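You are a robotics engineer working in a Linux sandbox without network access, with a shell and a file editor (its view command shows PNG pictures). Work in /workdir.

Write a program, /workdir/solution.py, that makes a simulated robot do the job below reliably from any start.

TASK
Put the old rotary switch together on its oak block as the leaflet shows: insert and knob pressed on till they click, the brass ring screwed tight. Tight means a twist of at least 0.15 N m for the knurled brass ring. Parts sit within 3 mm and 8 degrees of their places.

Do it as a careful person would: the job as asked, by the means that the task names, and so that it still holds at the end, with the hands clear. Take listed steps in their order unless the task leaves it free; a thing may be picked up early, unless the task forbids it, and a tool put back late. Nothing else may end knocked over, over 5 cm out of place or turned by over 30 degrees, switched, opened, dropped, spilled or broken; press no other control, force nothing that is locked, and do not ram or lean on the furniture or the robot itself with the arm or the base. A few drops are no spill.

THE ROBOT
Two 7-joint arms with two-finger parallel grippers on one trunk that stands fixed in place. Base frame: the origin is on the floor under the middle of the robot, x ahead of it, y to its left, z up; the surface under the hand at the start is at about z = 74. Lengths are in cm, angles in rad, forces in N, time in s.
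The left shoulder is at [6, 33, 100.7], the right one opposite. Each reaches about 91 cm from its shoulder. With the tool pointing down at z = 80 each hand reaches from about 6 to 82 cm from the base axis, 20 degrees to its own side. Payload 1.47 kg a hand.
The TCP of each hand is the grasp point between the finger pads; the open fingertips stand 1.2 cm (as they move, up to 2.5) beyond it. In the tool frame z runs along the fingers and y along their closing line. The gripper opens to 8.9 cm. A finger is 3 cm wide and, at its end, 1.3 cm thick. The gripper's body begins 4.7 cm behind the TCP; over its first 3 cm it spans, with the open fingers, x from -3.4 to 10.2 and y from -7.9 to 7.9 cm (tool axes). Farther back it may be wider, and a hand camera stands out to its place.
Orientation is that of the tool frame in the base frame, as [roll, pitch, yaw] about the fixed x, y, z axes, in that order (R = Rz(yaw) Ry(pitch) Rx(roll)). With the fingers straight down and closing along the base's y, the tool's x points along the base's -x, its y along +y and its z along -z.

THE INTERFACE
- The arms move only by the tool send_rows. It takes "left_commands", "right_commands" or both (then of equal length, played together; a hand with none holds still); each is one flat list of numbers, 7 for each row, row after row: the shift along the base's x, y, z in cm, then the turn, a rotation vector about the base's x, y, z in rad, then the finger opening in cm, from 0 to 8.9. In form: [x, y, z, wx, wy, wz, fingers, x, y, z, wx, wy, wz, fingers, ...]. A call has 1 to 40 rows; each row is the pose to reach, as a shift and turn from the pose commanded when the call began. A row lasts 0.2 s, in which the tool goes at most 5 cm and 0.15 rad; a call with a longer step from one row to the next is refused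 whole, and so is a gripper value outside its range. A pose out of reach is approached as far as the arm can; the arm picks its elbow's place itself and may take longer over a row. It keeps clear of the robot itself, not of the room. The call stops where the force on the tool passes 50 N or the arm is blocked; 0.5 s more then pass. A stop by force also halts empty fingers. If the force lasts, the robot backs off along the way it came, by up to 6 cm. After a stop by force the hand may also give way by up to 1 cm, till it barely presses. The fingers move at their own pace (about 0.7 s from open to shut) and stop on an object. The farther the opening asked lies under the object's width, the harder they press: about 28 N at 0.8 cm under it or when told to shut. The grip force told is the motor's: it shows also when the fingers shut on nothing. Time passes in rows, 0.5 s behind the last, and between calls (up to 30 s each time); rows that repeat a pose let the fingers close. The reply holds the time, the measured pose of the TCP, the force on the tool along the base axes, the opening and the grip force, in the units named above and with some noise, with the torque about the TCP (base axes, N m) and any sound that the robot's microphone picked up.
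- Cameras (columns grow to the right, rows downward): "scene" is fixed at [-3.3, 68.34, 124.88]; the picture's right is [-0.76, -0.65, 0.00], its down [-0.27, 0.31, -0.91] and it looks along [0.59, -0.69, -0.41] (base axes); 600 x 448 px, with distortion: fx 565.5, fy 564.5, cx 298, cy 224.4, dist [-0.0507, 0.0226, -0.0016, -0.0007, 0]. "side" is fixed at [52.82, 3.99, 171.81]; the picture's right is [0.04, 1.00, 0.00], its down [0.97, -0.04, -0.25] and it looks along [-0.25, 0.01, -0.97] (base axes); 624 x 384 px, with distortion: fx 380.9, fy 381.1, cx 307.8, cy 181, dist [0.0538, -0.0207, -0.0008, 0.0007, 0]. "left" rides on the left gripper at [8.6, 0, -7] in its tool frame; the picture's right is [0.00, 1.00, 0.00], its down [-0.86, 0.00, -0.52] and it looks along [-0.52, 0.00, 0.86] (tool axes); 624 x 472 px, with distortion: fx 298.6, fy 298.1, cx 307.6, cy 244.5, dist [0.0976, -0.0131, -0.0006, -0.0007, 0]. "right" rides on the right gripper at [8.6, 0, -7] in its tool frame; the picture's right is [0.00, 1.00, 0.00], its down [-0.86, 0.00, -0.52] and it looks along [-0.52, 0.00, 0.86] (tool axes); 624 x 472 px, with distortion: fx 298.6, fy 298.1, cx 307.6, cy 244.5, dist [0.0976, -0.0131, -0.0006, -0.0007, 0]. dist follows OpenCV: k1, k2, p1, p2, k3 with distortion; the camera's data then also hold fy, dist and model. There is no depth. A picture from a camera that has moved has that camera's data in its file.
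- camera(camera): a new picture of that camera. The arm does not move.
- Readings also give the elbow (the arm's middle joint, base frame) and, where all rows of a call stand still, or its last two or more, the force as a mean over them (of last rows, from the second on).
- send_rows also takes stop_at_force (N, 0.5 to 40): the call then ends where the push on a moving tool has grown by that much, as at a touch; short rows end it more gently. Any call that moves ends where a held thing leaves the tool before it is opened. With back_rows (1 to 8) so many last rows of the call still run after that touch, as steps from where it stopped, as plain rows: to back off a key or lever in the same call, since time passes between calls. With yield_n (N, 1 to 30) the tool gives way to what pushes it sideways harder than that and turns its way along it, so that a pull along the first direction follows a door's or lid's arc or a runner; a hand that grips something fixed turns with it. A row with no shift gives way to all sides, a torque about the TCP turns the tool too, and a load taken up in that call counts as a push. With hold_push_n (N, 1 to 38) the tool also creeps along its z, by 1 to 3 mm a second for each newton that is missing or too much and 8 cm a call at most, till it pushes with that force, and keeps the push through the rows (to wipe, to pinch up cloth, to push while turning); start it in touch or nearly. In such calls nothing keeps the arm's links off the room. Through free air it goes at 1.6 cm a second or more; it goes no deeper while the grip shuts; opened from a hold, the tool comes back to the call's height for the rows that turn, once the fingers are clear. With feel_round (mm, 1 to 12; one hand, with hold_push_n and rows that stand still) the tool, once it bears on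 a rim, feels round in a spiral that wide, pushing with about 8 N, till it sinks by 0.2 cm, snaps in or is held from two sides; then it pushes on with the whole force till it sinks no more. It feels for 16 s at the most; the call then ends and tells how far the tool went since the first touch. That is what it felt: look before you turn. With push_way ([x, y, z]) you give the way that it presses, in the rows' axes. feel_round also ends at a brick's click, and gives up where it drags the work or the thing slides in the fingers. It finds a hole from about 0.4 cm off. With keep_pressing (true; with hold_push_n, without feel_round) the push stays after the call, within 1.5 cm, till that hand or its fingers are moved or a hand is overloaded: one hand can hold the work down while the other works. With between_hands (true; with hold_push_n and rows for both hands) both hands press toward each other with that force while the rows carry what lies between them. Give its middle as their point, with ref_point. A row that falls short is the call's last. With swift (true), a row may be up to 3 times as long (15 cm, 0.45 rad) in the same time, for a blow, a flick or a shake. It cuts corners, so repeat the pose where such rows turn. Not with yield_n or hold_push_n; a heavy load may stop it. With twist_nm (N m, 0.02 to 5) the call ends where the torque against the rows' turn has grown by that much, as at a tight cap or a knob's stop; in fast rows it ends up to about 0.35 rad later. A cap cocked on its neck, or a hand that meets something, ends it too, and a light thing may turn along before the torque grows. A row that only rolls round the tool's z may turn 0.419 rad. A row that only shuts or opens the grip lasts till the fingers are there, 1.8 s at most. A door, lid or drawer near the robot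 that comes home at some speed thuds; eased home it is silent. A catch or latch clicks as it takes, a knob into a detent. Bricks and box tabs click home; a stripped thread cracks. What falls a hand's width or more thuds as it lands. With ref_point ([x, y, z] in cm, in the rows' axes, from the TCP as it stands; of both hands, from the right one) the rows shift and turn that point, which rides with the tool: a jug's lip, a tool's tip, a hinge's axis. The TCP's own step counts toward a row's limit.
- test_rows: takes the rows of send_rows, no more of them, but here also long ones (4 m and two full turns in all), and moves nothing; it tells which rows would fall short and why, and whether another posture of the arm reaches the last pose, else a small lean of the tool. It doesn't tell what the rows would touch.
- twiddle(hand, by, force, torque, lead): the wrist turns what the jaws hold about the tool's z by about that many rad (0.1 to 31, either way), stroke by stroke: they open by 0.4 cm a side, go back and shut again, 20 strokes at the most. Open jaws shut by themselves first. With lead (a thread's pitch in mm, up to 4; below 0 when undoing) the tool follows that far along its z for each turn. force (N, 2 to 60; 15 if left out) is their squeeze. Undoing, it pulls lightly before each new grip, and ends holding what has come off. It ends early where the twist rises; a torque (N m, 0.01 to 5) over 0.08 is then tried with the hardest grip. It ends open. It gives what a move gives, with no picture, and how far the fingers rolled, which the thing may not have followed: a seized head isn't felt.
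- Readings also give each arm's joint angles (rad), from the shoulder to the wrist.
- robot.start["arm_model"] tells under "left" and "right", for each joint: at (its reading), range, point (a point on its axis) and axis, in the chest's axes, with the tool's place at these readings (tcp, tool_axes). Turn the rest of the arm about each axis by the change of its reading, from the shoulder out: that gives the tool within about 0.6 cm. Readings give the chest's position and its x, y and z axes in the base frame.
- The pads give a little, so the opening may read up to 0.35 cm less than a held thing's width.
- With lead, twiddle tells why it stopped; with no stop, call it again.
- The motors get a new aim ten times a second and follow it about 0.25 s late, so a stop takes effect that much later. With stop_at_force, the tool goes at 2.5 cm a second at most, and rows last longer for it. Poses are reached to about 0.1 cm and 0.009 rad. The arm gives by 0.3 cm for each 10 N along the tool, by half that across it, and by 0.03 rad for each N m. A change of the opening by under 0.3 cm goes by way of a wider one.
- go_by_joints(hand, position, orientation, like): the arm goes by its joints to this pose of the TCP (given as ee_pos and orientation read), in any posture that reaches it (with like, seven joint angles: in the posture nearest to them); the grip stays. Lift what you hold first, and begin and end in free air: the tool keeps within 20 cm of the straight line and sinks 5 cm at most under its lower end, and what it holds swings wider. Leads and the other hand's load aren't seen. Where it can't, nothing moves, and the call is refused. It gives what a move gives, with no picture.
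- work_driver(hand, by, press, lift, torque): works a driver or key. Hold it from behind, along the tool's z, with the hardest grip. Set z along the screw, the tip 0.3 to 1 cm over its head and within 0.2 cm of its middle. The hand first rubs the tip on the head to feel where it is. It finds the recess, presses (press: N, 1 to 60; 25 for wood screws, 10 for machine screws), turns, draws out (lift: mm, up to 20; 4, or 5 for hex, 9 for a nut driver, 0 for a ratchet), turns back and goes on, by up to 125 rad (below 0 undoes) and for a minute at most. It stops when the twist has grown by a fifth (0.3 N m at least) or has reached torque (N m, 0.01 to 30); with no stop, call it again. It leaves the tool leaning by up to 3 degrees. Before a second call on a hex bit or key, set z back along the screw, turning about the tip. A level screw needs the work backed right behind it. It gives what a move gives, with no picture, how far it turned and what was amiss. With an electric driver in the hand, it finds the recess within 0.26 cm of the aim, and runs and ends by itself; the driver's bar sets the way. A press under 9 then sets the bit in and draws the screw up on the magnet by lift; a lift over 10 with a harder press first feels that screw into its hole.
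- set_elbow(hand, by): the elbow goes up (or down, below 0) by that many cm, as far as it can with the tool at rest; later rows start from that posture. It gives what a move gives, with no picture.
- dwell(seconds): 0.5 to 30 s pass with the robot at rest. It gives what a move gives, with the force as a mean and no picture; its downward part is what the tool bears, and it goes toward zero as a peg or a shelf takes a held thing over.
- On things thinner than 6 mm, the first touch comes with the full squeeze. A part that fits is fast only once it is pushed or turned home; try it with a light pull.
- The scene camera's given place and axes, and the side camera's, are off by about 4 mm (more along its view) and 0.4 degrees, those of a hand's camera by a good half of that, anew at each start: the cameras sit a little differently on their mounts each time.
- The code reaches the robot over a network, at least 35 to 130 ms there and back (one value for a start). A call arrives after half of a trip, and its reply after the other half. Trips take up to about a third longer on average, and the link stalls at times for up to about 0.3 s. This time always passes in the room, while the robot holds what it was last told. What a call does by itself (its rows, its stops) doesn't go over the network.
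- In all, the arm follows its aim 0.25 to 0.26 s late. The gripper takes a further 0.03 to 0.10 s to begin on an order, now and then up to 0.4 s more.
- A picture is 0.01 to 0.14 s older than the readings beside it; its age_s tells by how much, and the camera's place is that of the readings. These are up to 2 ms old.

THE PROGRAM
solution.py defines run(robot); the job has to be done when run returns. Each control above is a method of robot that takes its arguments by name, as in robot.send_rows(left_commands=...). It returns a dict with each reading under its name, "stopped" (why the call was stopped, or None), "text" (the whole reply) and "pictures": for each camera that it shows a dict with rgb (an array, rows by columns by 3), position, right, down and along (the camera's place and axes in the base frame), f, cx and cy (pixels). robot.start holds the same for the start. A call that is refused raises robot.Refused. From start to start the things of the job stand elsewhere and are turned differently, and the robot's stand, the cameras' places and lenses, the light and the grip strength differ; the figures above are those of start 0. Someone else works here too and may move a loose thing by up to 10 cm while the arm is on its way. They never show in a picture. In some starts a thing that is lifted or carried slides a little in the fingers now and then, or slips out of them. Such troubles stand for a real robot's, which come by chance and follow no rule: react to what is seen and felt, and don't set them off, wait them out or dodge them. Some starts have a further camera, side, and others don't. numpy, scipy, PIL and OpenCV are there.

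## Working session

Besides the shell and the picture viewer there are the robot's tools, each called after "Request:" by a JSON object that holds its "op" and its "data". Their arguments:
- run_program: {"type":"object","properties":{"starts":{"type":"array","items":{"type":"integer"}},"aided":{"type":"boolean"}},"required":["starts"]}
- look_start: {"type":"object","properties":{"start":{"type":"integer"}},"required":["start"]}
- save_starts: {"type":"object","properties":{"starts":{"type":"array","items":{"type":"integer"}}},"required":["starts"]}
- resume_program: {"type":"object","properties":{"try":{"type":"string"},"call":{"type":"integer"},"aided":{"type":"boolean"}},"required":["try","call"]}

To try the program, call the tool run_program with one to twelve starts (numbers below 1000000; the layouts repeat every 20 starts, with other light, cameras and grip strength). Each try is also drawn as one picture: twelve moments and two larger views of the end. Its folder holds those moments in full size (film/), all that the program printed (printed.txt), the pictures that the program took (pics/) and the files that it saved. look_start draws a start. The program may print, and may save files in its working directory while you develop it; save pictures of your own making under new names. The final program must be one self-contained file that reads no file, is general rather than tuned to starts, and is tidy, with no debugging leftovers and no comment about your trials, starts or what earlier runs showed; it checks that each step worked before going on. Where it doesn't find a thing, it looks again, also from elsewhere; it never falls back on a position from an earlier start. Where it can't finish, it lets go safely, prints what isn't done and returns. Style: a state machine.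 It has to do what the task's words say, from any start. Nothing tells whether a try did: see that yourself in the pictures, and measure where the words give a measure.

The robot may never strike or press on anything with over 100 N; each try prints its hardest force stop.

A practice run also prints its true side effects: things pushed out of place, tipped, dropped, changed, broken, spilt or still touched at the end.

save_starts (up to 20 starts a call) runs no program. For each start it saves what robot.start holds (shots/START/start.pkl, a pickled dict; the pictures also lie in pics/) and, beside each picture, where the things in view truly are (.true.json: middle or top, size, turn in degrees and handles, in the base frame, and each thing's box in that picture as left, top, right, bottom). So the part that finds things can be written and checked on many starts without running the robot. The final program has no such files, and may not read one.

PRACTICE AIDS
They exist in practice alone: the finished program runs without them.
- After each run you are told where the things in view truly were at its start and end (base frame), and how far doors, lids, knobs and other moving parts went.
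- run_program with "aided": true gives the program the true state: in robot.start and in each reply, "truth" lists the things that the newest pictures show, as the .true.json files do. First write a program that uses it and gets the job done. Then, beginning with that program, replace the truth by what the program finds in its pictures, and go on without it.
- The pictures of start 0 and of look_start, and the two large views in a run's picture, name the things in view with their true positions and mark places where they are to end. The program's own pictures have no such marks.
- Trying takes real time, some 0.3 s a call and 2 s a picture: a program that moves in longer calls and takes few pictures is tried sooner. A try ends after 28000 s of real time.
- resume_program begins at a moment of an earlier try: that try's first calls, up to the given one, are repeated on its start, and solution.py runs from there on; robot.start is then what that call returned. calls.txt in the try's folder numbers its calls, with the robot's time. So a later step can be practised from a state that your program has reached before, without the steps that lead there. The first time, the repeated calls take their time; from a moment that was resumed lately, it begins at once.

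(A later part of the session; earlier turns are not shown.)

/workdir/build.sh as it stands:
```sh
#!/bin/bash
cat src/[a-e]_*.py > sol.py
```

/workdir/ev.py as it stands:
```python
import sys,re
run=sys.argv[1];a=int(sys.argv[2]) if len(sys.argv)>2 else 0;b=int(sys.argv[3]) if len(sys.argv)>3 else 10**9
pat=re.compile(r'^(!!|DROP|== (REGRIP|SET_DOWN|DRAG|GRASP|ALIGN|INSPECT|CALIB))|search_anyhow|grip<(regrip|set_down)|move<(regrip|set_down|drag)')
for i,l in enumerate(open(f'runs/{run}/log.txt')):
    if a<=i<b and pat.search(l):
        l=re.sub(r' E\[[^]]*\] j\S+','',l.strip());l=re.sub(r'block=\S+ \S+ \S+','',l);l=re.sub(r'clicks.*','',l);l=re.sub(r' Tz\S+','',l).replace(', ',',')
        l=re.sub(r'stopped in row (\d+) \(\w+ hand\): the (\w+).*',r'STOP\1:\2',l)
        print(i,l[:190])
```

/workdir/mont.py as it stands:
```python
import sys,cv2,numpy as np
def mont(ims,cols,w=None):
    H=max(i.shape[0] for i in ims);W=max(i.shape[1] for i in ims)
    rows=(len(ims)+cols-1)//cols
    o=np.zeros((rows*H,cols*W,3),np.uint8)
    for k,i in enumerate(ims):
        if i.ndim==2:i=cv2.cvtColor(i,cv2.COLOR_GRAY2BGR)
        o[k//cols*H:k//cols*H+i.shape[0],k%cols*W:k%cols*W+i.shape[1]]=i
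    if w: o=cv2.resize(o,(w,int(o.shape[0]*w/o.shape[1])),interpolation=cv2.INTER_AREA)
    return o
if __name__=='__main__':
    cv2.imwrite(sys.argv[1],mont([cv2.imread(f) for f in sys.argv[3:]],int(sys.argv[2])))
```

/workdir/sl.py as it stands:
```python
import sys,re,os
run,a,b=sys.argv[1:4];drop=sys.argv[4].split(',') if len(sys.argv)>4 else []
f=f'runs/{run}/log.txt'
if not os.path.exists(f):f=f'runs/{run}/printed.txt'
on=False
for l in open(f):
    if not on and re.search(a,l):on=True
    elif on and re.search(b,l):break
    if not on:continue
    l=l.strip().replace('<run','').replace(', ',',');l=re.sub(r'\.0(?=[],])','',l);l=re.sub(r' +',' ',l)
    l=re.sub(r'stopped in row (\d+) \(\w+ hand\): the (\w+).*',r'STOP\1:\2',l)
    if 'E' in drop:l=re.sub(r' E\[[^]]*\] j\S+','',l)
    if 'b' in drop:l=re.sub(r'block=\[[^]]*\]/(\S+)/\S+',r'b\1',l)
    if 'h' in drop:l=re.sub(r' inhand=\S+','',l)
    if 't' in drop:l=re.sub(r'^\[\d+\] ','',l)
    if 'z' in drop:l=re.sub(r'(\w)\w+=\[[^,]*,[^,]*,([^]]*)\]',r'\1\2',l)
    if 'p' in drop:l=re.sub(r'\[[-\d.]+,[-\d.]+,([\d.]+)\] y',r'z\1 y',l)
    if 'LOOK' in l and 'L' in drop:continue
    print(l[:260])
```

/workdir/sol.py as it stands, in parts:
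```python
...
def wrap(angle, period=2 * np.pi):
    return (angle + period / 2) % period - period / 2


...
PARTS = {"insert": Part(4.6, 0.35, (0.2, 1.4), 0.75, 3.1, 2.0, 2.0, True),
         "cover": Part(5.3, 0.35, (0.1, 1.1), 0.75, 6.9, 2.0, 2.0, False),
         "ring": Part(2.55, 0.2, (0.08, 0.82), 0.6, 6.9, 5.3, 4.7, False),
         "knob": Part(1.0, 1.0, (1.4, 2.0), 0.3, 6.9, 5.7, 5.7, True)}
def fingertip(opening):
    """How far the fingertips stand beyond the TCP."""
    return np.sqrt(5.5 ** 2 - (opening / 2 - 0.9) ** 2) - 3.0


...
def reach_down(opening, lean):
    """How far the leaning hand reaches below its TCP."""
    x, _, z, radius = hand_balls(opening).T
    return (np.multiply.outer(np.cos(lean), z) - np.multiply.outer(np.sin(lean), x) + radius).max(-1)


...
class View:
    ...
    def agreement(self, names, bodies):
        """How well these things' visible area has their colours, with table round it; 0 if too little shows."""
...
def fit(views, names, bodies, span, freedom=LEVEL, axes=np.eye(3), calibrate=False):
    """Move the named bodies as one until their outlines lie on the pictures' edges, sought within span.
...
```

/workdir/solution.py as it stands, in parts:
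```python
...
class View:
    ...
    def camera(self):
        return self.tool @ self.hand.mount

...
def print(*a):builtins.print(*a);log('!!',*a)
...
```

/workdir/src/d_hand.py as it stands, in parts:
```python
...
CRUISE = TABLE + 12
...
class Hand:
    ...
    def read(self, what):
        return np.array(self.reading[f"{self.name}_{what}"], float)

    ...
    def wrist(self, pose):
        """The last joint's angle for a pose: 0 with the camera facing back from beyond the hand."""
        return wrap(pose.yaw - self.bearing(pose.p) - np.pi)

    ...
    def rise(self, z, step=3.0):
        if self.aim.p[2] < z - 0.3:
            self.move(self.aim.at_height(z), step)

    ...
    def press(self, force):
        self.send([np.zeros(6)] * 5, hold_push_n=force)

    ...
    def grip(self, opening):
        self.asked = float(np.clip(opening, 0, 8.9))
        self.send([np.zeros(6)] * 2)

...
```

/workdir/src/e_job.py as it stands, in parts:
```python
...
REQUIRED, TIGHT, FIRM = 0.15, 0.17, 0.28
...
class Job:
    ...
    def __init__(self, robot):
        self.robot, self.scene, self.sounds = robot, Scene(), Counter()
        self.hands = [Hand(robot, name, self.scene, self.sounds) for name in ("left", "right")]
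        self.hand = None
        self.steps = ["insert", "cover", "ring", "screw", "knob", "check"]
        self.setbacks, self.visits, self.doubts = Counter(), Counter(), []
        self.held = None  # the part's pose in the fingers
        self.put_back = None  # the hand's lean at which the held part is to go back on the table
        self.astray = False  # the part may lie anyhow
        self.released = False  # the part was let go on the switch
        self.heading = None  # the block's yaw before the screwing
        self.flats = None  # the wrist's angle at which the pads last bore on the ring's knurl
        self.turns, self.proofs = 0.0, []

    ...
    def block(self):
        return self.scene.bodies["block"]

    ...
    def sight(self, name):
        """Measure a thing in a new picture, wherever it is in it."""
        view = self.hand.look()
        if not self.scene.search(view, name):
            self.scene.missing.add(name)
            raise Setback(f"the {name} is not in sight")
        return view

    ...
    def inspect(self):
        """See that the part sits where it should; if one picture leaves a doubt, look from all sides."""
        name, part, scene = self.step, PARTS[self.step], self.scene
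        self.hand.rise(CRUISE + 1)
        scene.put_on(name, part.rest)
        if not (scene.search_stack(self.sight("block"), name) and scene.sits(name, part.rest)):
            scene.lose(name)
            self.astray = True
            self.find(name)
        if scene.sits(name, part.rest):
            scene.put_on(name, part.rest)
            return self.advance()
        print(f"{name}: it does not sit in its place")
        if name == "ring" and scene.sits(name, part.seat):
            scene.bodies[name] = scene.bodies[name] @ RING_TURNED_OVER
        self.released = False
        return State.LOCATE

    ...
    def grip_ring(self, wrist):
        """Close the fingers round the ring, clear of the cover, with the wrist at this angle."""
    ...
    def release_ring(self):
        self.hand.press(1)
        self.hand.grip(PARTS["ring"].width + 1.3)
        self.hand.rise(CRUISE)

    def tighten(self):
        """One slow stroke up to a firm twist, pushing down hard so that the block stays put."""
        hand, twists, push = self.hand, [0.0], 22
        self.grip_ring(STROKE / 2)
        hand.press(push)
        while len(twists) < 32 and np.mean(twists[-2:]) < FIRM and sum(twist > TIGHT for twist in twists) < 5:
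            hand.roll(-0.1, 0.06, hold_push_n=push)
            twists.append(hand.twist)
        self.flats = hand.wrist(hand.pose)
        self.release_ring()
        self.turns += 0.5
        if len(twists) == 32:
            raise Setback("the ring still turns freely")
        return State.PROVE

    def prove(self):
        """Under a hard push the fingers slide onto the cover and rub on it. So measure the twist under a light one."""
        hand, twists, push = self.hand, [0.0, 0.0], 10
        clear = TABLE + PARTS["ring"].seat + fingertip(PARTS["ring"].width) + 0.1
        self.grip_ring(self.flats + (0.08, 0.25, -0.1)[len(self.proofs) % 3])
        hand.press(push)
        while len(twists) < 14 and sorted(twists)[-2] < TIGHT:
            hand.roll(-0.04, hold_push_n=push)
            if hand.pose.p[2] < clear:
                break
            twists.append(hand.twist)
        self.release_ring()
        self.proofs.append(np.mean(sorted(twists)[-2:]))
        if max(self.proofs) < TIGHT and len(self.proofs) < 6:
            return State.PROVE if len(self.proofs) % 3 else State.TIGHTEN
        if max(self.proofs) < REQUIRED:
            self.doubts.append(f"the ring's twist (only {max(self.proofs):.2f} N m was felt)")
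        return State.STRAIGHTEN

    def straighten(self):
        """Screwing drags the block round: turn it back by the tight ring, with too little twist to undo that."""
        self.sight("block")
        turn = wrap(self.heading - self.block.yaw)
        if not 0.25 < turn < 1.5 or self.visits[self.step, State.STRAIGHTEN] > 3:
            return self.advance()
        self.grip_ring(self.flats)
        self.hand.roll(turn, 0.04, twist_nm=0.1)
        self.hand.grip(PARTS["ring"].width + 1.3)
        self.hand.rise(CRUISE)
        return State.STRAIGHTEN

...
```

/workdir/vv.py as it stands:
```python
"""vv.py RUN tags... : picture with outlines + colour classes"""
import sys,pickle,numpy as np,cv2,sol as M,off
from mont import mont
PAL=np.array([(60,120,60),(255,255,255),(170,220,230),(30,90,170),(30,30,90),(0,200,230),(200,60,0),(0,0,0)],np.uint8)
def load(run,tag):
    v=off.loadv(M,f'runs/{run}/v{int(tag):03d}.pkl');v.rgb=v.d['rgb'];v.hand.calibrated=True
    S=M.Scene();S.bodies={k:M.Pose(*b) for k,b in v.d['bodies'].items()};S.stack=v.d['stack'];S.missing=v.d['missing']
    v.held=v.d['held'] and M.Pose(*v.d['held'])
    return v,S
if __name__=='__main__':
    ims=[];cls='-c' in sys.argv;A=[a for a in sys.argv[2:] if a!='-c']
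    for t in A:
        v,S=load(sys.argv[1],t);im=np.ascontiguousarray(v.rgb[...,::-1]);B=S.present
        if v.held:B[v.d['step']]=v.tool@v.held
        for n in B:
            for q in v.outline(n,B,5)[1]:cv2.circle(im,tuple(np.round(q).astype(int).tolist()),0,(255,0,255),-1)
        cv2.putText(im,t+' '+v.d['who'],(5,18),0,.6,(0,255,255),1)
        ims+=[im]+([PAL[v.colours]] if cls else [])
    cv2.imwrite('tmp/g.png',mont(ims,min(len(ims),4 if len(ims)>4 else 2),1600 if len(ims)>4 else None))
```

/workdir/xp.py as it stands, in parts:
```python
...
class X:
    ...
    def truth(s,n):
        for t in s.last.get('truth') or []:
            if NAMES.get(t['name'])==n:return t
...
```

```bash
cd /workdir && python sl.py 042_start208 '== PROVE' '== TIGHTEN' E,t,b,h,p,L,z | cut -c1-130 | head -48; grep -n "" runs/042_start208/calls.txt | sed -n '1,2p;200,204p' | cut -c1-200; cat xq.py | head -40
```

```text
== PROVE screw clicks 1 turns 6.25
r swing<travel z86 y-168 F[-0.8,-0.1,0.4] Tz-0.01 o3.85 g0 b49 i76/49/0 r78.7/54/0
SEE search block True [0.9] <[36.66,-23.12,74] 48.9> e0/-0
r move<grip_ring z81.65 y-168 F[-0.2,-1,0.1] Tz0.03 o3.85 g0 b49 i76/49/0 r78.7/54/0
SEE follow block True [0.88] <[36.66,-23.14,74] 48.8> e0/-0
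r move<grip_ring z81.68 y-168 F[-0.3,-0.1,0] Tz-0.01 o3.85 g0 b49 i76/49/0 r78.7/54/0
r grip<grip_ring z81.69 y-168 F[-0.3,0.2,0.1] Tz-0.01 o2.5 g22 b49 i76/49/0 r78.7/54/0
r press<prove z81.6 y-168 F[-3.2,-0.8,9.6] Tz-0.04 o2.5 g22 b49 i76/49/0 r78.7/54/0
r roll<prove z81.51 y-170 F[-3.4,-0.5,11.1] Tz-0.05 o2.5 g22 b50 i76/49/0 r78.7/54/0
r roll<prove z81.43 y-172 F[-1.4,1.1,10.5] Tz0.06 o2.5 g22 b49 i76/49/0 r78.7/54/0
r roll<prove z81.37 y-175 F[-1.2,-1.2,9.6] Tz0.17 o2.54 g22 b49 i76/49/0 r78.7/54/0
r roll<prove z81.31 y-177 F[-0.6,-0.9,8.5] Tz0.11 o2.54 g22 b49 i76/49/0 r78.7/54/0
r roll<prove z81.23 y-179 F[-1.1,-1.9,10.3] Tz0.16 o2.54 g22 b49 i76/49/0 r78.7/54/0
r press<release_ring z81.23 y-180 F[1.1,-0.6,-0.2] Tz0.03 o2.54 g22 b49 i76/49/0 r78.7/53/0
r grip<release_ring z81.23 y-180 F[-0.4,-0.7,0.5] Tz0.02 o3.87 g0 b49 i76/49/0 r78.7/53/0
r move<rise z85.98 y-180 F[0.3,0,-0.6] Tz-0.02 o3.87 g0 b49 i76/49/0 r78.7/53/0
== PROVE screw clicks 1 turns 6.25
r swing<travel z85.96 y-159 F[-0.3,0.1,-0.4] Tz0.02 o3.87 g0 b49 i76/49/0 r78.7/53/0
SEE search block True [0.92] <[36.56,-23.16,74] 48.6> e0/-0
r move<grip_ring z81.68 y-159 F[0.3,-0.2,-1.2] Tz0.0 o3.87 g0 b49 i76/49/0 r78.7/53/0
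SEE follow block True [0.9] <[36.52,-23.18,74] 48.7> e0/-0
r move<grip_ring z81.69 y-159 F[0.6,0.1,0.2] Tz-0.01 o3.87 g0 b49 i76/49/0 r78.7/53/0
r grip<grip_ring z81.69 y-159 F[0.1,0,-0.4] Tz-0.02 o2.59 g22 b49 i76/49/0 r78.7/53/0
r press<prove z81.6 y-159 F[-3.2,-0.7,9.7] Tz-0.03 o2.59 g22 b49 i76/49/0 r78.7/53/0
r roll<prove z81.52 y-161 F[-3,-1.4,9.7] Tz0.01 o2.59 g22 b49 i76/49/0 r78.7/53/0
r roll<prove z81.45 y-163 F[-2.4,-0.6,9.3] Tz-0.01 o2.55 g22 b49 i76/49/0 r78.7/53/0
r roll<prove z81.36 y-165 F[-2.6,0.4,8.9] Tz-0.06 o2.55 g22 b49 i76/49/0 r78.7/53/0
r roll<prove z81.25 y-168 F[-1.1,-2.2,9.6] Tz-0.05 o2.55 g22 b49 i76/49/0 r78.7/53/0
r press<release_ring z81.28 y-168 F[0.6,1,0.7] Tz-0.01 o2.55 g22 b50 i76/50/0 r78.7/54/0
r grip<release_ring z81.15 y-168 F[-0.7,-0.1,0.5] Tz0.01 o3.93 g0 b50 i76/50/0 r78.7/54/0
r move<rise z86.01 y-168 F[-0.3,0.7,-0.4] Tz0.02 o3.83 g0 b50 i76/50/0 r78.7/54/0
== PROVE screw clicks 1 turns 6.25
r swing<travel z86.03 y-179 F[-0.2,0.3,-0.5] Tz0.01 o3.83 g0 b50 i76/50/0 r78.7/54/0
SEE search block True [0.9] <[36.44,-23.33,74] 49.8> e0/-0
r move<grip_ring z81.69 y-179 F[-0.2,0.6,-0.6] Tz-0.02 o3.83 g0 b50 i76/50/0 r78.7/54/0
SEE follow block True [0.9] <[36.4,-23.36,74] 49.7> e0/-0
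r move<grip_ring z81.57 y-179 F[-0.4,0.2,1] Tz0.0 o3.83 g0 b50 i76/50/0 r78.7/54/0
r grip<grip_ring z81.58 y-179 F[0.3,0.3,1.1] Tz0.0 o2.55 g23 b50 i76/50/0 r78.7/54/0
r press<prove z81.49 y-179 F[-3.6,-0.3,9] Tz0.03 o2.55 g22 b50 i76/50/0 r78.7/54/0
r roll<prove z81.4 y179 F[-1.8,-2.6,9.1] Tz0.06 o2.62 g22 b50 i76/50/0 r78.7/54/0
r roll<prove z81.27 y177 F[-0.3,-2.2,9.6] Tz0.04 o2.62 g22 b50 i76/50/0 r78.7/54/0
r press<release_ring z81.28 y177 F[-0.8,0,3.2] Tz-0.05 o2.62 g22 b50 i76/50/0 r78.7/54/0
r grip<release_ring z81.16 y176 F[1.1,-0.4,0.1] Tz-0.03 o3.93 g0 b50 i76/50/0 r78.7/54/0
r move<rise z86.05 y176 F[0.4,0.1,-0.1] Tz-0.01 o3.93 g0 b50 i76/50/0 r78.7/54/0
1:1 17.3 s go_by_joints
2:2 19.5 s go_by_joints
200:200 354.1 s send_rows
201:201 354.2 s camera
202:202 355.9 s send_rows
203:203 357.1 s send_rows
204:204 360.8 s send_rows
from scipy.spatial.transform import Rotation as Rot
def brace(x,robot):
    b=x.truth('B');a=np.radians(b['yaw']);u=np.array([np.cos(a),np.sin(a),0]);v=np.array([-u[1],u[0],0]);U=np.array([0,0,1.])
    o=np.r_[b['centre'][:2],74]-4.3*u
    z=-np.cos(.45)*U+np.sin(.45)*v;R=np.c_[u,np.cross(z,u),z]
    tip=o+10.3*u-5.0*v+1.1*U;p=tip-2.43*z
    y=X(robot,'right',0);y.grip(0)
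    e=Rot.from_matrix(R).as_euler('xyz').tolist()
    y.show('gj',robot.go_by_joints(hand='right',position=(p-14*v+14*U).tolist(),orientation=e))
    y.go('in',np.r_[12*v-8*U],5);y.go('in',np.r_[-6*U],10,stop_at_force=4);y.go('in',np.r_[2*v],10,stop_at_force=4)
    y.go('touch',np.r_[1.5*v],25,stop_at_force=2)
    return y
def reading(x,tag,a):
    r=x.r.send_rows(left_commands=[float(v) for k in (1,1,1,1,1,1) for v in (0,0,0,0,0,a*k,x.op)],hold_push_n=2)
    x.last=r;R=x.truth('R')['yaw'];I=x.truth('I')['yaw'];B=x.truth('B')['yaw']
    print(tag,'z',r['left_ee_pos'][2],'F',r['left_contact_force'],'Tz',r['left_wrist_torque'][2],'RF',r['right_contact_force'],'B',B,'I',I,'R-I',(R-I+180)%360-180,'C-I',(x.truth('C')['yaw']-I+180)%360-180,*[l for l in r['text'].split('\n') if l.startswith('heard')])
    return r['left_wrist_torque'][2]
def reading(x,tag,a,P=2,n=1,rest=3):
    r=x.r.send_rows(left_commands=[float(v) for k in range(1,n+rest+1) for v in (0,0,0,0,0,a*min(1,k/n),x.op)],hold_push_n=P)
    x.last=r;R=x.truth('R')['yaw'];I=x.truth('I')['yaw'];B=x.truth('B')['yaw']
    print(tag,'z',r['left_ee_pos'][2],'y',round(np.degrees(r['left_orientation'][2])),'Fz',r['left_contact_force'][2],'Tz',r['left_wrist_torque'][2],'o',r['left_opening'],'B',B,'R-I',(R-I+180)%360-180,*[l for l in r['text'].split('\n') if l.startswith('heard')])
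    return r['left_wrist_torque'][2]
def regrip(x,a,z=81.7):
    reading(x,'ease',0,1);x.grip(3.9);x.go('back',[0,0,z-x.last['left_ee_pos'][2],0,0,a],7);x.grip(0)
```

```bash
cd /workdir && grep -n "" runs/042_start208/log.txt | grep -m1 -B3 "== PROVE" | cut -c1-200; T=$(grep -m1 -B1 "== PROVE" runs/042_start208/log.txt | head -1 | sed 's/.*\[\([0-9]*\)\] r.*/\1/'); grep -E " ($((T-1))|$T)\.[0-9] s" runs/042_start208/calls.txt
cat xp.py > solution.py; cat >> solution.py <<'E'
def run(robot):
    x=X(robot,'right',3.85);h='right'
    def send(rows,**k):
        r=robot.send_rows(right_commands=[float(v) for q in rows for v in (*q,x.op)],**k);x.last=r;return r
    def yaw():return np.degrees(x.last['right_orientation'][2])
    def st():
        r=x.last;return f"{r['right_ee_pos'][2]-81:.2f}/{r['right_contact_force'][2]:.0f}/{r['right_wrist_torque'][2]:.2f}"+('S' if r['stopped'] else '')
    def roll(a,rest=2,n=1,**k):return send([(0,0,0,0,0,a*min(1,(i+1)/n)) for i in range(n+rest)],**k)
    robot.camera(camera='right');x.last=send([(0,)*6])
    def place(ph):
        x.op=3.85;send([(0,)*6]*2)
        for _ in range(2):
            R=x.truth('R');p=np.array(x.last['right_ee_pos']);d=np.r_[R['centre'][:2],81.72]-p
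            a=np.radians((ph-(yaw()-R['yaw'])+15)%30-15);n=int(np.linalg.norm(d)/1)+3
            send([(*(d*min(1,i/n)),0,0,a*min(1,i/n)) for i in range(1,n+3)])
        x.op=0;send([(0,)*6]*2)
    def trial(tag,ph,P,steps,hold=True,**k):
        place(ph);b=x.truth('B')['yaw'];r0=x.truth('R')['yaw']-b
        send([(0,)*6]*5,hold_push_n=P);o=[st()]
        for a,rest,n in steps:
            roll(-a,rest,n,**(dict(hold_push_n=P) if hold else {}),**k);o.append(st())
            if x.last['right_ee_pos'][2]<81.25 or x.last['stopped']:break
        send([(0,)*6]*5,hold_push_n=1)
        print(tag,'B',x.truth('B')['yaw']-b,'R',x.truth('R')['yaw']-x.truth('B')['yaw']-r0,*o)
    for P in (6,8):trial(f'P{P}',17,P,[(.04,3,1)]*7)
    for P in (10,13):trial(f'nohold P{P}',17,P,[(.04,3,1)]*7,False)
    for P in (9,11):trial(f'jump P{P}',16,P,[(.11,3,1)]+[(.02,3,1)]*4)
    for P in (10,12):trial(f'stop P{P}',18,P,[(.4,2,8)],twist_nm=0.17)
    trial('stop P5',18,5,[(.4,2,8)],twist_nm=0.17)
    trial('cont P9',18,9,[(.04,0,1)]*8)
    x.op=3.85;send([(0,)*6]*2);send([(0,0,3,0,0,0)]*2)
E
```

```text
367:  [414] r press<release_ring [36.61, -23.15, 81.22] y-173 F[-0.1, -0.2, 0.2] Tz0.02 o2.51 g22 E[5, -32, 131] j0.2 block=[36.68, -23.15, 74.0]/49/0 insert=[36.7, -23.2, 76.0]/49/0 ring=[36.7, -23.2
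368:  [416] r grip<release_ring [36.61, -23.15, 81.22] y-173 F[0.0, -0.4, -0.2] Tz0.01 o3.85 g0 E[5, -32, 131] j0.2 block=[36.68, -23.15, 74.0]/49/0 insert=[36.7, -23.2, 76.0]/49/0 ring=[36.7, -23.2, 
369:  [417] r move<rise [36.64, -23.0, 86.04] y-173 F[0.5, 0.1, 0.0] Tz0.02 o3.85 g0 E[1, -33, 130] j0.2 block=[36.68, -23.15, 74.0]/49/0 insert=[36.7, -23.2, 76.0]/49/0 ring=[36.7, -23.2, 78.7]/54/0 
370:== PROVE screw clicks 1 turns 6.25
243 417.1 s send_rows
```

Request:
{"op": "resume_program", "data": {"try": "042_start208", "call": 243, "aided": true}}

```text
start 208: the program ran to its end; ended at 567 s after 108 calls; force stops 0; side effects: none; picture: runs/043_start208/film.png
truly, at the start (base frame, cm): oak switch block middle [38.9, -19.6, 75.5], turned 52.0 degrees; round switch cover middle [46.6, 1.1, 75.3], turned 136.0 degrees; porcelain switch insert middle [38.3, 13.8, 76.4], turned -161.0 degrees; knurled brass ring middle [57.4, 21.6, 74.4], turned -32.0 degrees; cream wing knob middle [38.7, 0.2, 75.2], turned -114.0 degrees; switch leaflet middle [72.6, 8.3, 87.3], turned -87.0 degrees
truly, at the end (base frame, cm): oak switch block middle [40.1, -21.0, 75.5], turned 25.0 degrees; round switch cover middle [36.2, -22.8, 77.4], turned 160.0 degrees; porcelain switch insert middle [36.2, -22.9, 78.5], turned 25.0 degrees; knurled brass ring middle [36.2, -22.9, 79.2], turned 30.0 degrees; cream wing knob middle [38.7, 0.2, 75.2], turned -114.0 degrees; two-hole fuse cover middle [40.0, 61.0, 75.8], turned -8.0 degrees
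start 86.0 F [-0.4, -0.3, -0.1] Tz -0.04 B74.0/48 C76.0/-177 I76.0/48 R78.7/54 K74.0/-114 
P6 B -7.0 R 0.0 0.74/6/-0.05 0.72/6/0.05 0.71/7/0.11 0.69/7/0.21 0.67/6/0.18 0.67/8/0.18 0.61/4/0.11 0.59/8/0.13
P8 B -1.0 R 0.0 0.71/7/-0.02 0.70/9/0.06 0.66/9/0.08 0.61/10/0.14 0.56/8/0.14 0.53/9/0.14 0.49/7/0.13 0.44/9/0.07
nohold P10 B -8.0 R 0.0 0.66/9/0.00 0.63/8/0.07 0.58/6/0.19 0.57/5/0.18 0.55/6/0.15 0.54/5/0.17 0.53/6/0.10 0.50/7/0.13
nohold P13 B -3.0 R -1.0 0.42/10/-0.09 0.34/9/0.07 0.29/8/0.11 0.25/6/0.17 0.24/6/0.16
jump P9 B -2.0 R 0.0 0.66/9/-0.01 0.55/10/0.14 0.51/8/0.18 0.50/9/0.14 0.47/9/0.11 0.42/8/0.11
jump P11 B -2.0 R 0.0 0.61/10/-0.02 0.40/10/0.15 0.30/10/0.16 0.21/11/0.15
stop P10 B 1.0 R -1.0 0.62/8/-0.05 0.51/-0/0.00S
stop P12 B 0.0 R 0.0 0.56/10/-0.11 0.31/-1/0.02S
stop P5 B -1.0 R 1.0 0.78/5/-0.04 0.74/1/-0.06S
cont P9 B -1.0 R 0.0 0.62/9/-0.10 0.57/10/0.07 0.53/7/0.14 0.48/9/0.19 0.43/8/0.19 0.38/8/0.18 0.31/8/0.10 0.28/7/0.11 0.23/7/0.11
```

```bash
cd /workdir && python - <<'E'
def sub(f,a,b):
    s=open(f).read();assert s.count(a)==1,(f,a,s.count(a));open(f,'w').write(s.replace(a,b))
H,J='src/d_hand.py','src/e_job.py'
sub(J,'''        self.hand.press(1)
        self.hand.grip(PARTS["ring"].width + 1.3)
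        self.hand.rise(CRUISE)
''','''        self.hand.press(1)
        self.hand.grip(PARTS["ring"].width + 1.3)
        self.hand.rise(CRUISE)
        self.sight("block")
''')
sub(J,'''        self.flats = hand.wrist(hand.pose)
        self.release_ring()
        self.turns += 0.5
''','''        self.turns += 0.5
        self.release_ring()
        self.flats = hand.wrist(hand.pose) + 0.08 - self.block.yaw
''')
sub(J,"# the wrist's angle at which the pads last bore on the ring's knurl","# the wrist's angle, less the block's yaw, at which the pads lie flat on the knurl")
sub(J,"hand, twists, push = self.hand, [0.0, 0.0], 10","hand, twists, push = self.hand, [0.0, 0.0], (10, 7, 5)[len(self.proofs) % 3]")
sub(J,"self.grip_ring(self.flats + (0.08, 0.25, -0.1)[len(self.proofs) % 3])","self.grip_ring(wrap(self.flats + self.block.yaw))")
sub(J,"while len(twists) < 14 and sorted(twists)[-2] < TIGHT:","while len(twists) < 10 and sorted(twists)[-2] < TIGHT:")
sub(J,'''        self.sight("block")
        turn = wrap(self.heading - self.block.yaw)
''','''        turn = wrap(self.heading - self.block.yaw)
''')
sub(J,'''        self.grip_ring(self.flats)
        self.hand.roll(turn, 0.04, twist_nm=0.1)
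        self.hand.grip(PARTS["ring"].width + 1.3)
        self.hand.rise(CRUISE)
''','''        self.grip_ring(wrap(self.flats + self.block.yaw))
        self.hand.roll(turn, 0.04, twist_nm=0.1)
        self.release_ring()
''')
E
./build.sh; cat > t21.py <<'E'
import numpy as np,sol as M
np.set_printoptions(precision=2,suppress=True,linewidth=200)
L=np.arange(-1.1,1.45,.1)
for l in L:
    r=M.reach_down(5.3,l);print(round(l,1),round(r,2),'axis h',[round(r+.1-(M.fingertip(5.3)-b)*np.cos(l),2) for b in (.5,.9,1.3)])
E
python t21.py
```

```text
-1.1 6.74 axis h [np.float64(6.06), np.float64(6.24), np.float64(6.42)]
-1.0 5.6 axis h [np.float64(4.78), np.float64(4.99), np.float64(5.21)]
-0.9 4.44 axis h [np.float64(3.47), np.float64(3.72), np.float64(3.97)]
-0.8 3.25 axis h [np.float64(2.16), np.float64(2.44), np.float64(2.72)]
-0.7 2.58 axis h [np.float64(1.37), np.float64(1.67), np.float64(1.98)]
-0.6 2.6 axis h [np.float64(1.28), np.float64(1.61), np.float64(1.94)]
-0.5 2.59 axis h [np.float64(1.19), np.float64(1.54), np.float64(1.89)]
-0.4 2.56 axis h [np.float64(1.08), np.float64(1.45), np.float64(1.82)]
-0.3 2.51 axis h [np.float64(0.97), np.float64(1.35), np.float64(1.74)]
-0.2 2.43 axis h [np.float64(0.85), np.float64(1.24), np.float64(1.64)]
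-0.1 2.33 axis h [np.float64(0.73), np.float64(1.13), np.float64(1.52)]
0.0 2.21 axis h [np.float64(0.6), np.float64(1.0), np.float64(1.4)]
0.1 2.33 axis h [np.float64(0.73), np.float64(1.13), np.float64(1.52)]
0.2 2.43 axis h [np.float64(0.85), np.float64(1.24), np.float64(1.64)]
0.3 2.51 axis h [np.float64(0.97), np.float64(1.35), np.float64(1.74)]
0.4 2.56 axis h [np.float64(1.08), np.float64(1.45), np.float64(1.82)]
0.5 2.59 axis h [np.float64(1.19), np.float64(1.54), np.float64(1.89)]
0.6 2.6 axis h [np.float64(1.28), np.float64(1.61), np.float64(1.94)]
0.7 2.58 axis h [np.float64(1.37), np.float64(1.67), np.float64(1.98)]
0.8 2.54 axis h [np.float64(1.44), np.float64(1.72), np.float64(2.0)]
0.9 2.47 axis h [np.float64(1.5), np.float64(1.75), np.float64(2.0)]
1.0 2.38 axis h [np.float64(1.56), np.float64(1.77), np.float64(1.99)]
1.1 2.27 axis h [np.float64(1.59), np.float64(1.78), np.float64(1.96)]
1.2 2.79 axis h [np.float64(2.26), np.float64(2.41), np.float64(2.55)]
1.3 3.84 axis h [np.float64(3.49), np.float64(3.59), np.float64(3.7)]
1.4 4.89 axis h [np.float64(4.7), np.float64(4.76), np.float64(4.83)]
```

Request:
{"op": "run_program", "data": {"starts": [213,208,202,206], "aided": true}}

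```text
start 213: the program ran to its end; ended at 684 s after 465 calls; force stops 0; side effects: none; picture: runs/044_start213/film.png
truly, at the start (base frame, cm): oak switch block middle [42.9, 10.8, 75.5], turned 121.0 degrees; round switch cover middle [34.2, -13.9, 75.3], turned -86.0 degrees; porcelain switch insert middle [56.1, 10.8, 76.4], turned -43.0 degrees; knurled brass ring middle [30.4, 11.0, 74.4], turned -23.0 degrees; cream wing knob middle [53.0, -13.3, 75.2], turned -33.0 degrees; switch leaflet middle [75.9, 9.2, 87.3], turned -76.0 degrees; two-hole fuse cover middle [40.0, 56.0, 75.8], turned -8.0 degrees
truly, at the end (base frame, cm): oak switch block middle [42.9, 10.8, 75.5], turned 121.0 degrees; round switch cover middle [34.2, -13.9, 75.3], turned -86.0 degrees; porcelain switch insert middle [56.1, 10.8, 76.4], turned -43.0 degrees; knurled brass ring middle [30.4, 11.0, 74.4], turned -23.0 degrees; cream wing knob middle [53.0, -13.3, 75.2], turned -33.0 degrees; two-hole fuse cover middle [40.0, 56.0, 75.8], turned -8.0 degrees; porcelain fuse cap middle [54.0, 59.0, 75.6], turned 90.0 degrees
cover: the cover is not between the fingers
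cover: the cover is not between the fingers
cover: the cover is not between the fingers
cover: the cover is not between the fingers
cover: the cover is not between the fingers
cover: the cover is not between the fingers
cover: the cover is not between the fingers
cover: the cover is not between the fingers
cover: the cover is not between the fingers
cover: the cover is not between the fingers
cover: the cover is not between the fingers
cover: the cover is not between the fingers
cover: the cover is not between the fingers
Not done: cover
sounds {} real 711 sim 683.8 pics 103

start 208: the program ran to its end; ended at 536 s after 274 calls; force stops 0; side effects: none; picture: runs/044_start208/film.png
truly, at the start (base frame, cm): oak switch block middle [38.9, -19.6, 75.5], turned 52.0 degrees; round switch cover middle [46.6, 1.1, 75.3], turned 136.0 degrees; porcelain switch insert middle [38.3, 13.8, 76.4], turned -161.0 degrees; knurled brass ring middle [57.4, 21.6, 74.4], turned -32.0 degrees; cream wing knob middle [38.7, 0.2, 75.2], turned -114.0 degrees; switch leaflet middle [72.6, 8.3, 87.3], turned -87.0 degrees
truly, at the end (base frame, cm): oak switch block middle [38.9, -19.6, 75.5], turned 52.0 degrees; round switch cover middle [52.7, -9.7, 75.3], turned -34.0 degrees; porcelain switch insert middle [38.3, 13.8, 76.4], turned -161.0 degrees; knurled brass ring middle [57.4, 21.6, 74.4], turned -32.0 degrees; cream wing knob middle [38.7, 0.2, 75.2], turned -114.0 degrees; two-hole fuse cover middle [40.0, 61.0, 75.8], turned -8.0 degrees
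cover: dropped on purpose
Not done: cover
sounds {} real 569 sim 536.4 pics 37

start 202: the program ran to its end; ended at 495 s after 280 calls; force stops 0; side effects: none; picture: runs/044_start202/film.png
truly, at the start (base frame, cm): oak switch block middle [51.5, 5.6, 75.5], turned 68.0 degrees; round switch cover middle [45.4, -19.7, 75.3], turned 96.0 degrees; porcelain switch insert middle [39.6, -7.5, 76.4], turned 20.0 degrees; knurled brass ring middle [50.5, 21.0, 74.4], turned -42.0 degrees; cream wing knob middle [37.7, 2.4, 75.2], turned -109.0 degrees; two-hole fuse cover middle [45.0, 46.0, 75.8], turned -8.0 degrees; porcelain fuse cap middle [59.0, 49.0, 75.6], turned 90.0 degrees; switch leaflet middle [77.4, -6.1, 87.3], turned -80.0 degrees
truly, at the end (base frame, cm): oak switch block middle [51.5, 5.6, 75.5], turned 68.0 degrees; round switch cover middle [36.0, 7.2, 75.3], turned -88.0 degrees; porcelain switch insert middle [39.6, -7.5, 76.4], turned 20.0 degrees; knurled brass ring middle [50.5, 21.0, 74.4], turned -42.0 degrees; cream wing knob middle [37.6, 1.8, 75.2], turned -106.0 degrees; porcelain fuse cap middle [59.0, 49.0, 75.6], turned 90.0 degrees
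cover: dropped on purpose
Not done: cover
sounds {} real 545 sim 494.7 pics 39

start 206: the program ran to its end; ended at 469 s after 250 calls; force stops 0; side effects: none; picture: runs/044_start206/film.png
truly, at the start (base frame, cm): oak switch block middle [40.6, -6.4, 75.5], turned 101.0 degrees; round switch cover middle [44.7, -26.3, 75.3], turned -176.0 degrees; porcelain switch insert middle [52.1, 5.0, 76.4], turned 90.0 degrees; knurled brass ring middle [51.7, -17.2, 74.4], turned 51.0 degrees; cream wing knob middle [53.0, -24.1, 75.2], turned -178.0 degrees; switch leaflet middle [69.2, -21.2, 87.3], turned -83.0 degrees; two-hole fuse cover middle [40.0, 41.0, 75.8], turned -8.0 degrees
truly, at the end (base frame, cm): oak switch block middle [40.6, -6.4, 75.5], turned 101.0 degrees; round switch cover middle [40.3, 4.8, 75.3], turned -55.0 degrees; porcelain switch insert middle [52.1, 5.0, 76.4], turned 90.0 degrees; knurled brass ring middle [51.7, -17.2, 74.4], turned 51.0 degrees; cream wing knob middle [53.0, -24.1, 75.2], turned -178.0 degrees; two-hole fuse cover middle [40.0, 41.0, 75.8], turned -8.0 degrees
cover: stopped (right hand): the held thing left the tool; the commanded pose is now the measured one
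cover: it found no way there; nothing moved
cover: it found no way there; nothing moved
Not done: cover
sounds {} real 512 sim 468.9 pics 32
```

```bash
cd /workdir && python ev.py 044_start208 40 130 | cut -c1-170 | head -20; grep -n "tip_over" runs/044_start20[268]/log.txt | sed 's/ E\[[^]]*\] j[^ ]*//; s/block=[^ ]* [^ ]* [^ ]*//; s/runs.044_start//' | cut -c1-220 | head -12; grep -n "SEE.*cover" runs/044_start213/log.txt | head -12 | cut -c1-150; grep -n "LOOK" runs/044_start213/log.txt | head -12
```

```text
47 !! cover: dropped on purpose
70 FIT search_anyhow cover 0.64 <[49.7,-12.4,74.71] 1.9>
71 FIT search_anyhow cover 0.93 <[49.79,-12.49,76.53] -1.5>
72 FIT search_anyhow cover 0.61 <[49.77,-12.57,74.78] -68.8>
73 FIT search_anyhow cover 0.57 <[49.51,-12.49,75.01] 82.1>
74 FIT search_anyhow cover 0.56 <[49.15,-12.07,77.52] -31.9>
75 FIT search_anyhow cover 0.52 <[50.18,-12.4,75.55] 34.5>
76 FIT search_anyhow cover 0.53 <[49.47,-11.85,77.58] -170.9>
77 FIT search_anyhow cover 0.45 <[49.96,-11.98,77.63] 48.4>
78 SEE search_anyhow cover True [0.93,0.64,0.61] <[49.79,-12.49,76.53] -1.5>  err=[0.09,0.01,2.53]/-63
79 == GRASP cover 
80 == REGRIP cover 
81 [112] r grip<regrip [53.45,-15.97,85.57] y136 F[0.2,0.0,0.2] o6.56 g0  cover=[49.7,-12.5,74.0]/-119/180
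87 [126] r move<regrip [49.8,-11.27,76.94] y92 F[0.4,0.0,0.4] o6.56 g0  cover=[49.7,-12.5,74.0]/-119/180 inhand=[-2.29,0.13,2.21]
88 [127] r grip<regrip [49.8,-11.27,76.95] y92 F[-0.1,0.7,0.2] o5.4 g22  cover=[49.8,-12.5,74.0]/-119/180 inhand=[-2.3,0.03,2.22]
92 == SET_DOWN cover 
100 [144] r move<set_down [50.03,-4.05,80.08] y-72 F[-0.9,0.1,0.3] o5.4 g22  cover=[50.6,-5.9,75.5]/-11/71 inhand=[1.48,-0.03,4.75]
101 [148] r move<set_down [50.03,-3.94,77.59] y-72 F[-0.4,0.2,0.6] o5.4 g22  cover=[50.6,-5.8,73.1]/-11/71 inhand=[1.41,-0.03,4.68] | STOP15:force
103 [155] r grip<set_down [49.23,-1.62,77.59] y-72 F[-0.7,-0.6,-0.2] o7.38 g0  cover=[51.3,-8.6,74.0]/71/180
123 FIT search_anyhow cover 0.65 <[51.34,-8.56,74.75] 7.5>
202/log.txt:118:  [148] l move<tip_over [38.84, 14.22, 77.31] y72 F[-0.4, -1.3, 8.0] Tz-0.04 o5.34 g25  cover=[38.1, 11.9, 73.7]/-124/71 inhand=[-2.14, 0.01, 3.79] 
202/log.txt:171:  [216] l move<tip_over [38.38, 14.43, 77.8] y-99 F[-0.7, -1.4, 7.5] Tz0.02 o5.31 g25  cover=[38.1, 12.5, 73.2]/179/71 inhand=[1.5, 0.0, 4.77] 
202/log.txt:222:  [279] l move<tip_over [38.84, 14.25, 77.24] y72 F[-1.7, -1.1, 7.3] Tz0.01 o5.26 g25  cover=[38.1, 12.0, 73.4]/158/70 inhand=[-2.38, 0.02, 3.83] 
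202/log.txt:275:  [349] l move<tip_over [38.35, 14.36, 77.82] y-99 F[0.6, -1.2, 7.3] Tz0.05 o5.25 g25  cover=[38.1, 12.4, 73.3]/123/71 inhand=[1.43, 0.04, 4.72] 
202/log.txt:326:  [413] l move<tip_over [38.84, 14.28, 77.18] y72 F[0.3, -1.1, 6.2] Tz0.01 o5.19 g25  cover=[38.1, 12.0, 73.3]/34/71 inhand=[-2.39, 0.0, 3.88] 
202/log.txt:379:  [483] l move<tip_over [38.86, 14.19, 77.13] y72 F[-1.6, -0.9, 8.6] Tz-0.04 o5.34 g25  cover=[38.2, 12.2, 73.7]/49/76 inhand=[-2.13, 0.02, 3.41] 
206/log.txt:116:  [146] r move<tip_over [31.75, 8.84, 77.28] y161 F[1.8, 0.2, 6.4] Tz0.0 o5.19 g25  cover=[33.7, 8.2, 72.8]/-94/74 inhand=[-3.08, -0.01, 3.84] 
206/log.txt:170:  [220] r move<tip_over [31.84, 8.8, 77.63] y161 F[0.9, -1.5, 7.9] Tz0.0 o5.22 g24  cover=[34.3, 8.0, 73.3]/23/73 inhand=[-2.73, -0.02, 4.24] 
206/log.txt:224:  [296] r move<tip_over [31.89, 8.73, 76.97] y161 F[1.4, -0.2, 7.7] Tz0.01 o5.2 g28  cover=[34.0, 8.0, 73.3]/77/70 inhand=[-2.29, 0.02, 3.63] 
206/log.txt:278:  [373] r move<tip_over [31.81, 8.96, 76.77] y161 F[1.4, -0.9, 6.0] Tz-0.02 o5.2 g27  cover=[34.1, 8.2, 73.3]/-157/73 inhand=[-2.02, 0.0, 3.71] 
206/log.txt:333:  [454] r move<tip_over [31.84, 8.79, 76.99] y161 F[1.6, 0.2, 7.3] Tz0.0 o5.37 g28  cover=[34.0, 8.1, 72.9]/-124/70 inhand=[-2.66, -0.02, 3.84] 
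208/log.txt:103:  [153] r move<tip_over [49.26, -1.64, 77.58] y-72 F[0.9, -1.7, 5.2] Tz0.01 o5.4 g22  cover=[49.8, -3.5, 73.0]/-11/71 inhand=[1.49, -0.08, 4.74] 
4:  SEE search cover False []  
9:  SEE search cover True [0.95] <[34.19, -13.77, 74.0] 2.0>  err=[-0.01, 0.13, -0.0]/88
30:  SEE search cover True [0.85] <[34.3, -13.75, 74.0] 15.5>  err=[0.1, 0.15, -0.0]/-78
33:  SEE search cover True [0.82] <[34.22, -13.76, 74.0] 33.6>  err=[0.02, 0.14, -0.0]/-60
36:  SEE follow cover False [0.45]  
76:  SEE search_anyhow cover True [0.73, 0.73, 0.46] <[34.15, -14.1, 74.0] 10.3>  err=[-0.05, -0.2, 0.0]/-84
83:  SEE search cover True [0.92] <[34.34, -13.77, 74.0] 24.6>  err=[0.14, 0.13, -0.0]/-69
86:  SEE search cover True [0.71, 0.64] <[34.21, -13.79, 74.0] 29.9>  err=[0.01, 0.11, -0.0]/-64
89:  SEE follow cover False [0.5]  
129:  SEE search_anyhow cover True [0.74, 0.74, 0.41] <[34.17, -14.11, 74.0] 19.5>  err=[-0.03, -0.21, 0.0]/-75
136:  SEE search cover True [0.92] <[34.31, -13.73, 74.0] 3.8>  err=[0.11, 0.17, -0.0]/90
139:  SEE search cover True [0.74, 0.63] <[34.24, -13.79, 74.0] 21.0>  err=[0.04, 0.11, -0.0]/-73
2:  LOOK v000 survey<<module>
8:  LOOK v001 survey<<module>
14:  LOOK v002 survey<<module>
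19:  LOOK v003 survey<<module>
29:  LOOK v004 sight<grasp
32:  LOOK v005 sight<grasp
35:  LOOK v006 grasp<<module>
50:  LOOK v007 find<locate
60:  LOOK v008 look_round<find
62:  LOOK v009 look_round<find
64:  LOOK v010 look_round<find
67:  LOOK v011 look_round<find
```

```bash
cd /workdir && cat > t22.py <<'E'
import sys,numpy as np,sol as M,vv
run=sys.argv[1];name=sys.argv[2]
for t in sys.argv[3:]:
    v,S=vv.load(run,t);b,q=M.fit([v],[name],{**S.present,name:S.bodies[name]},0.4,M.LEVEL)
    print(t,'quality',round(q,2),'agreement',round(float(v.agreement([name],b)),2),b[name].p.round(2))
E
python t22.py 044_start213 cover 4 5 6; python vv.py 044_start213 -c 5 6
```

```text
4 quality 0.83 agreement 0.83 [ 34.29 -13.72  74.  ]
5 quality 0.84 agreement 0.83 [ 34.22 -13.76  74.  ]
6 quality 0.5 agreement 0.73 [ 33.86 -13.86  74.  ]
```

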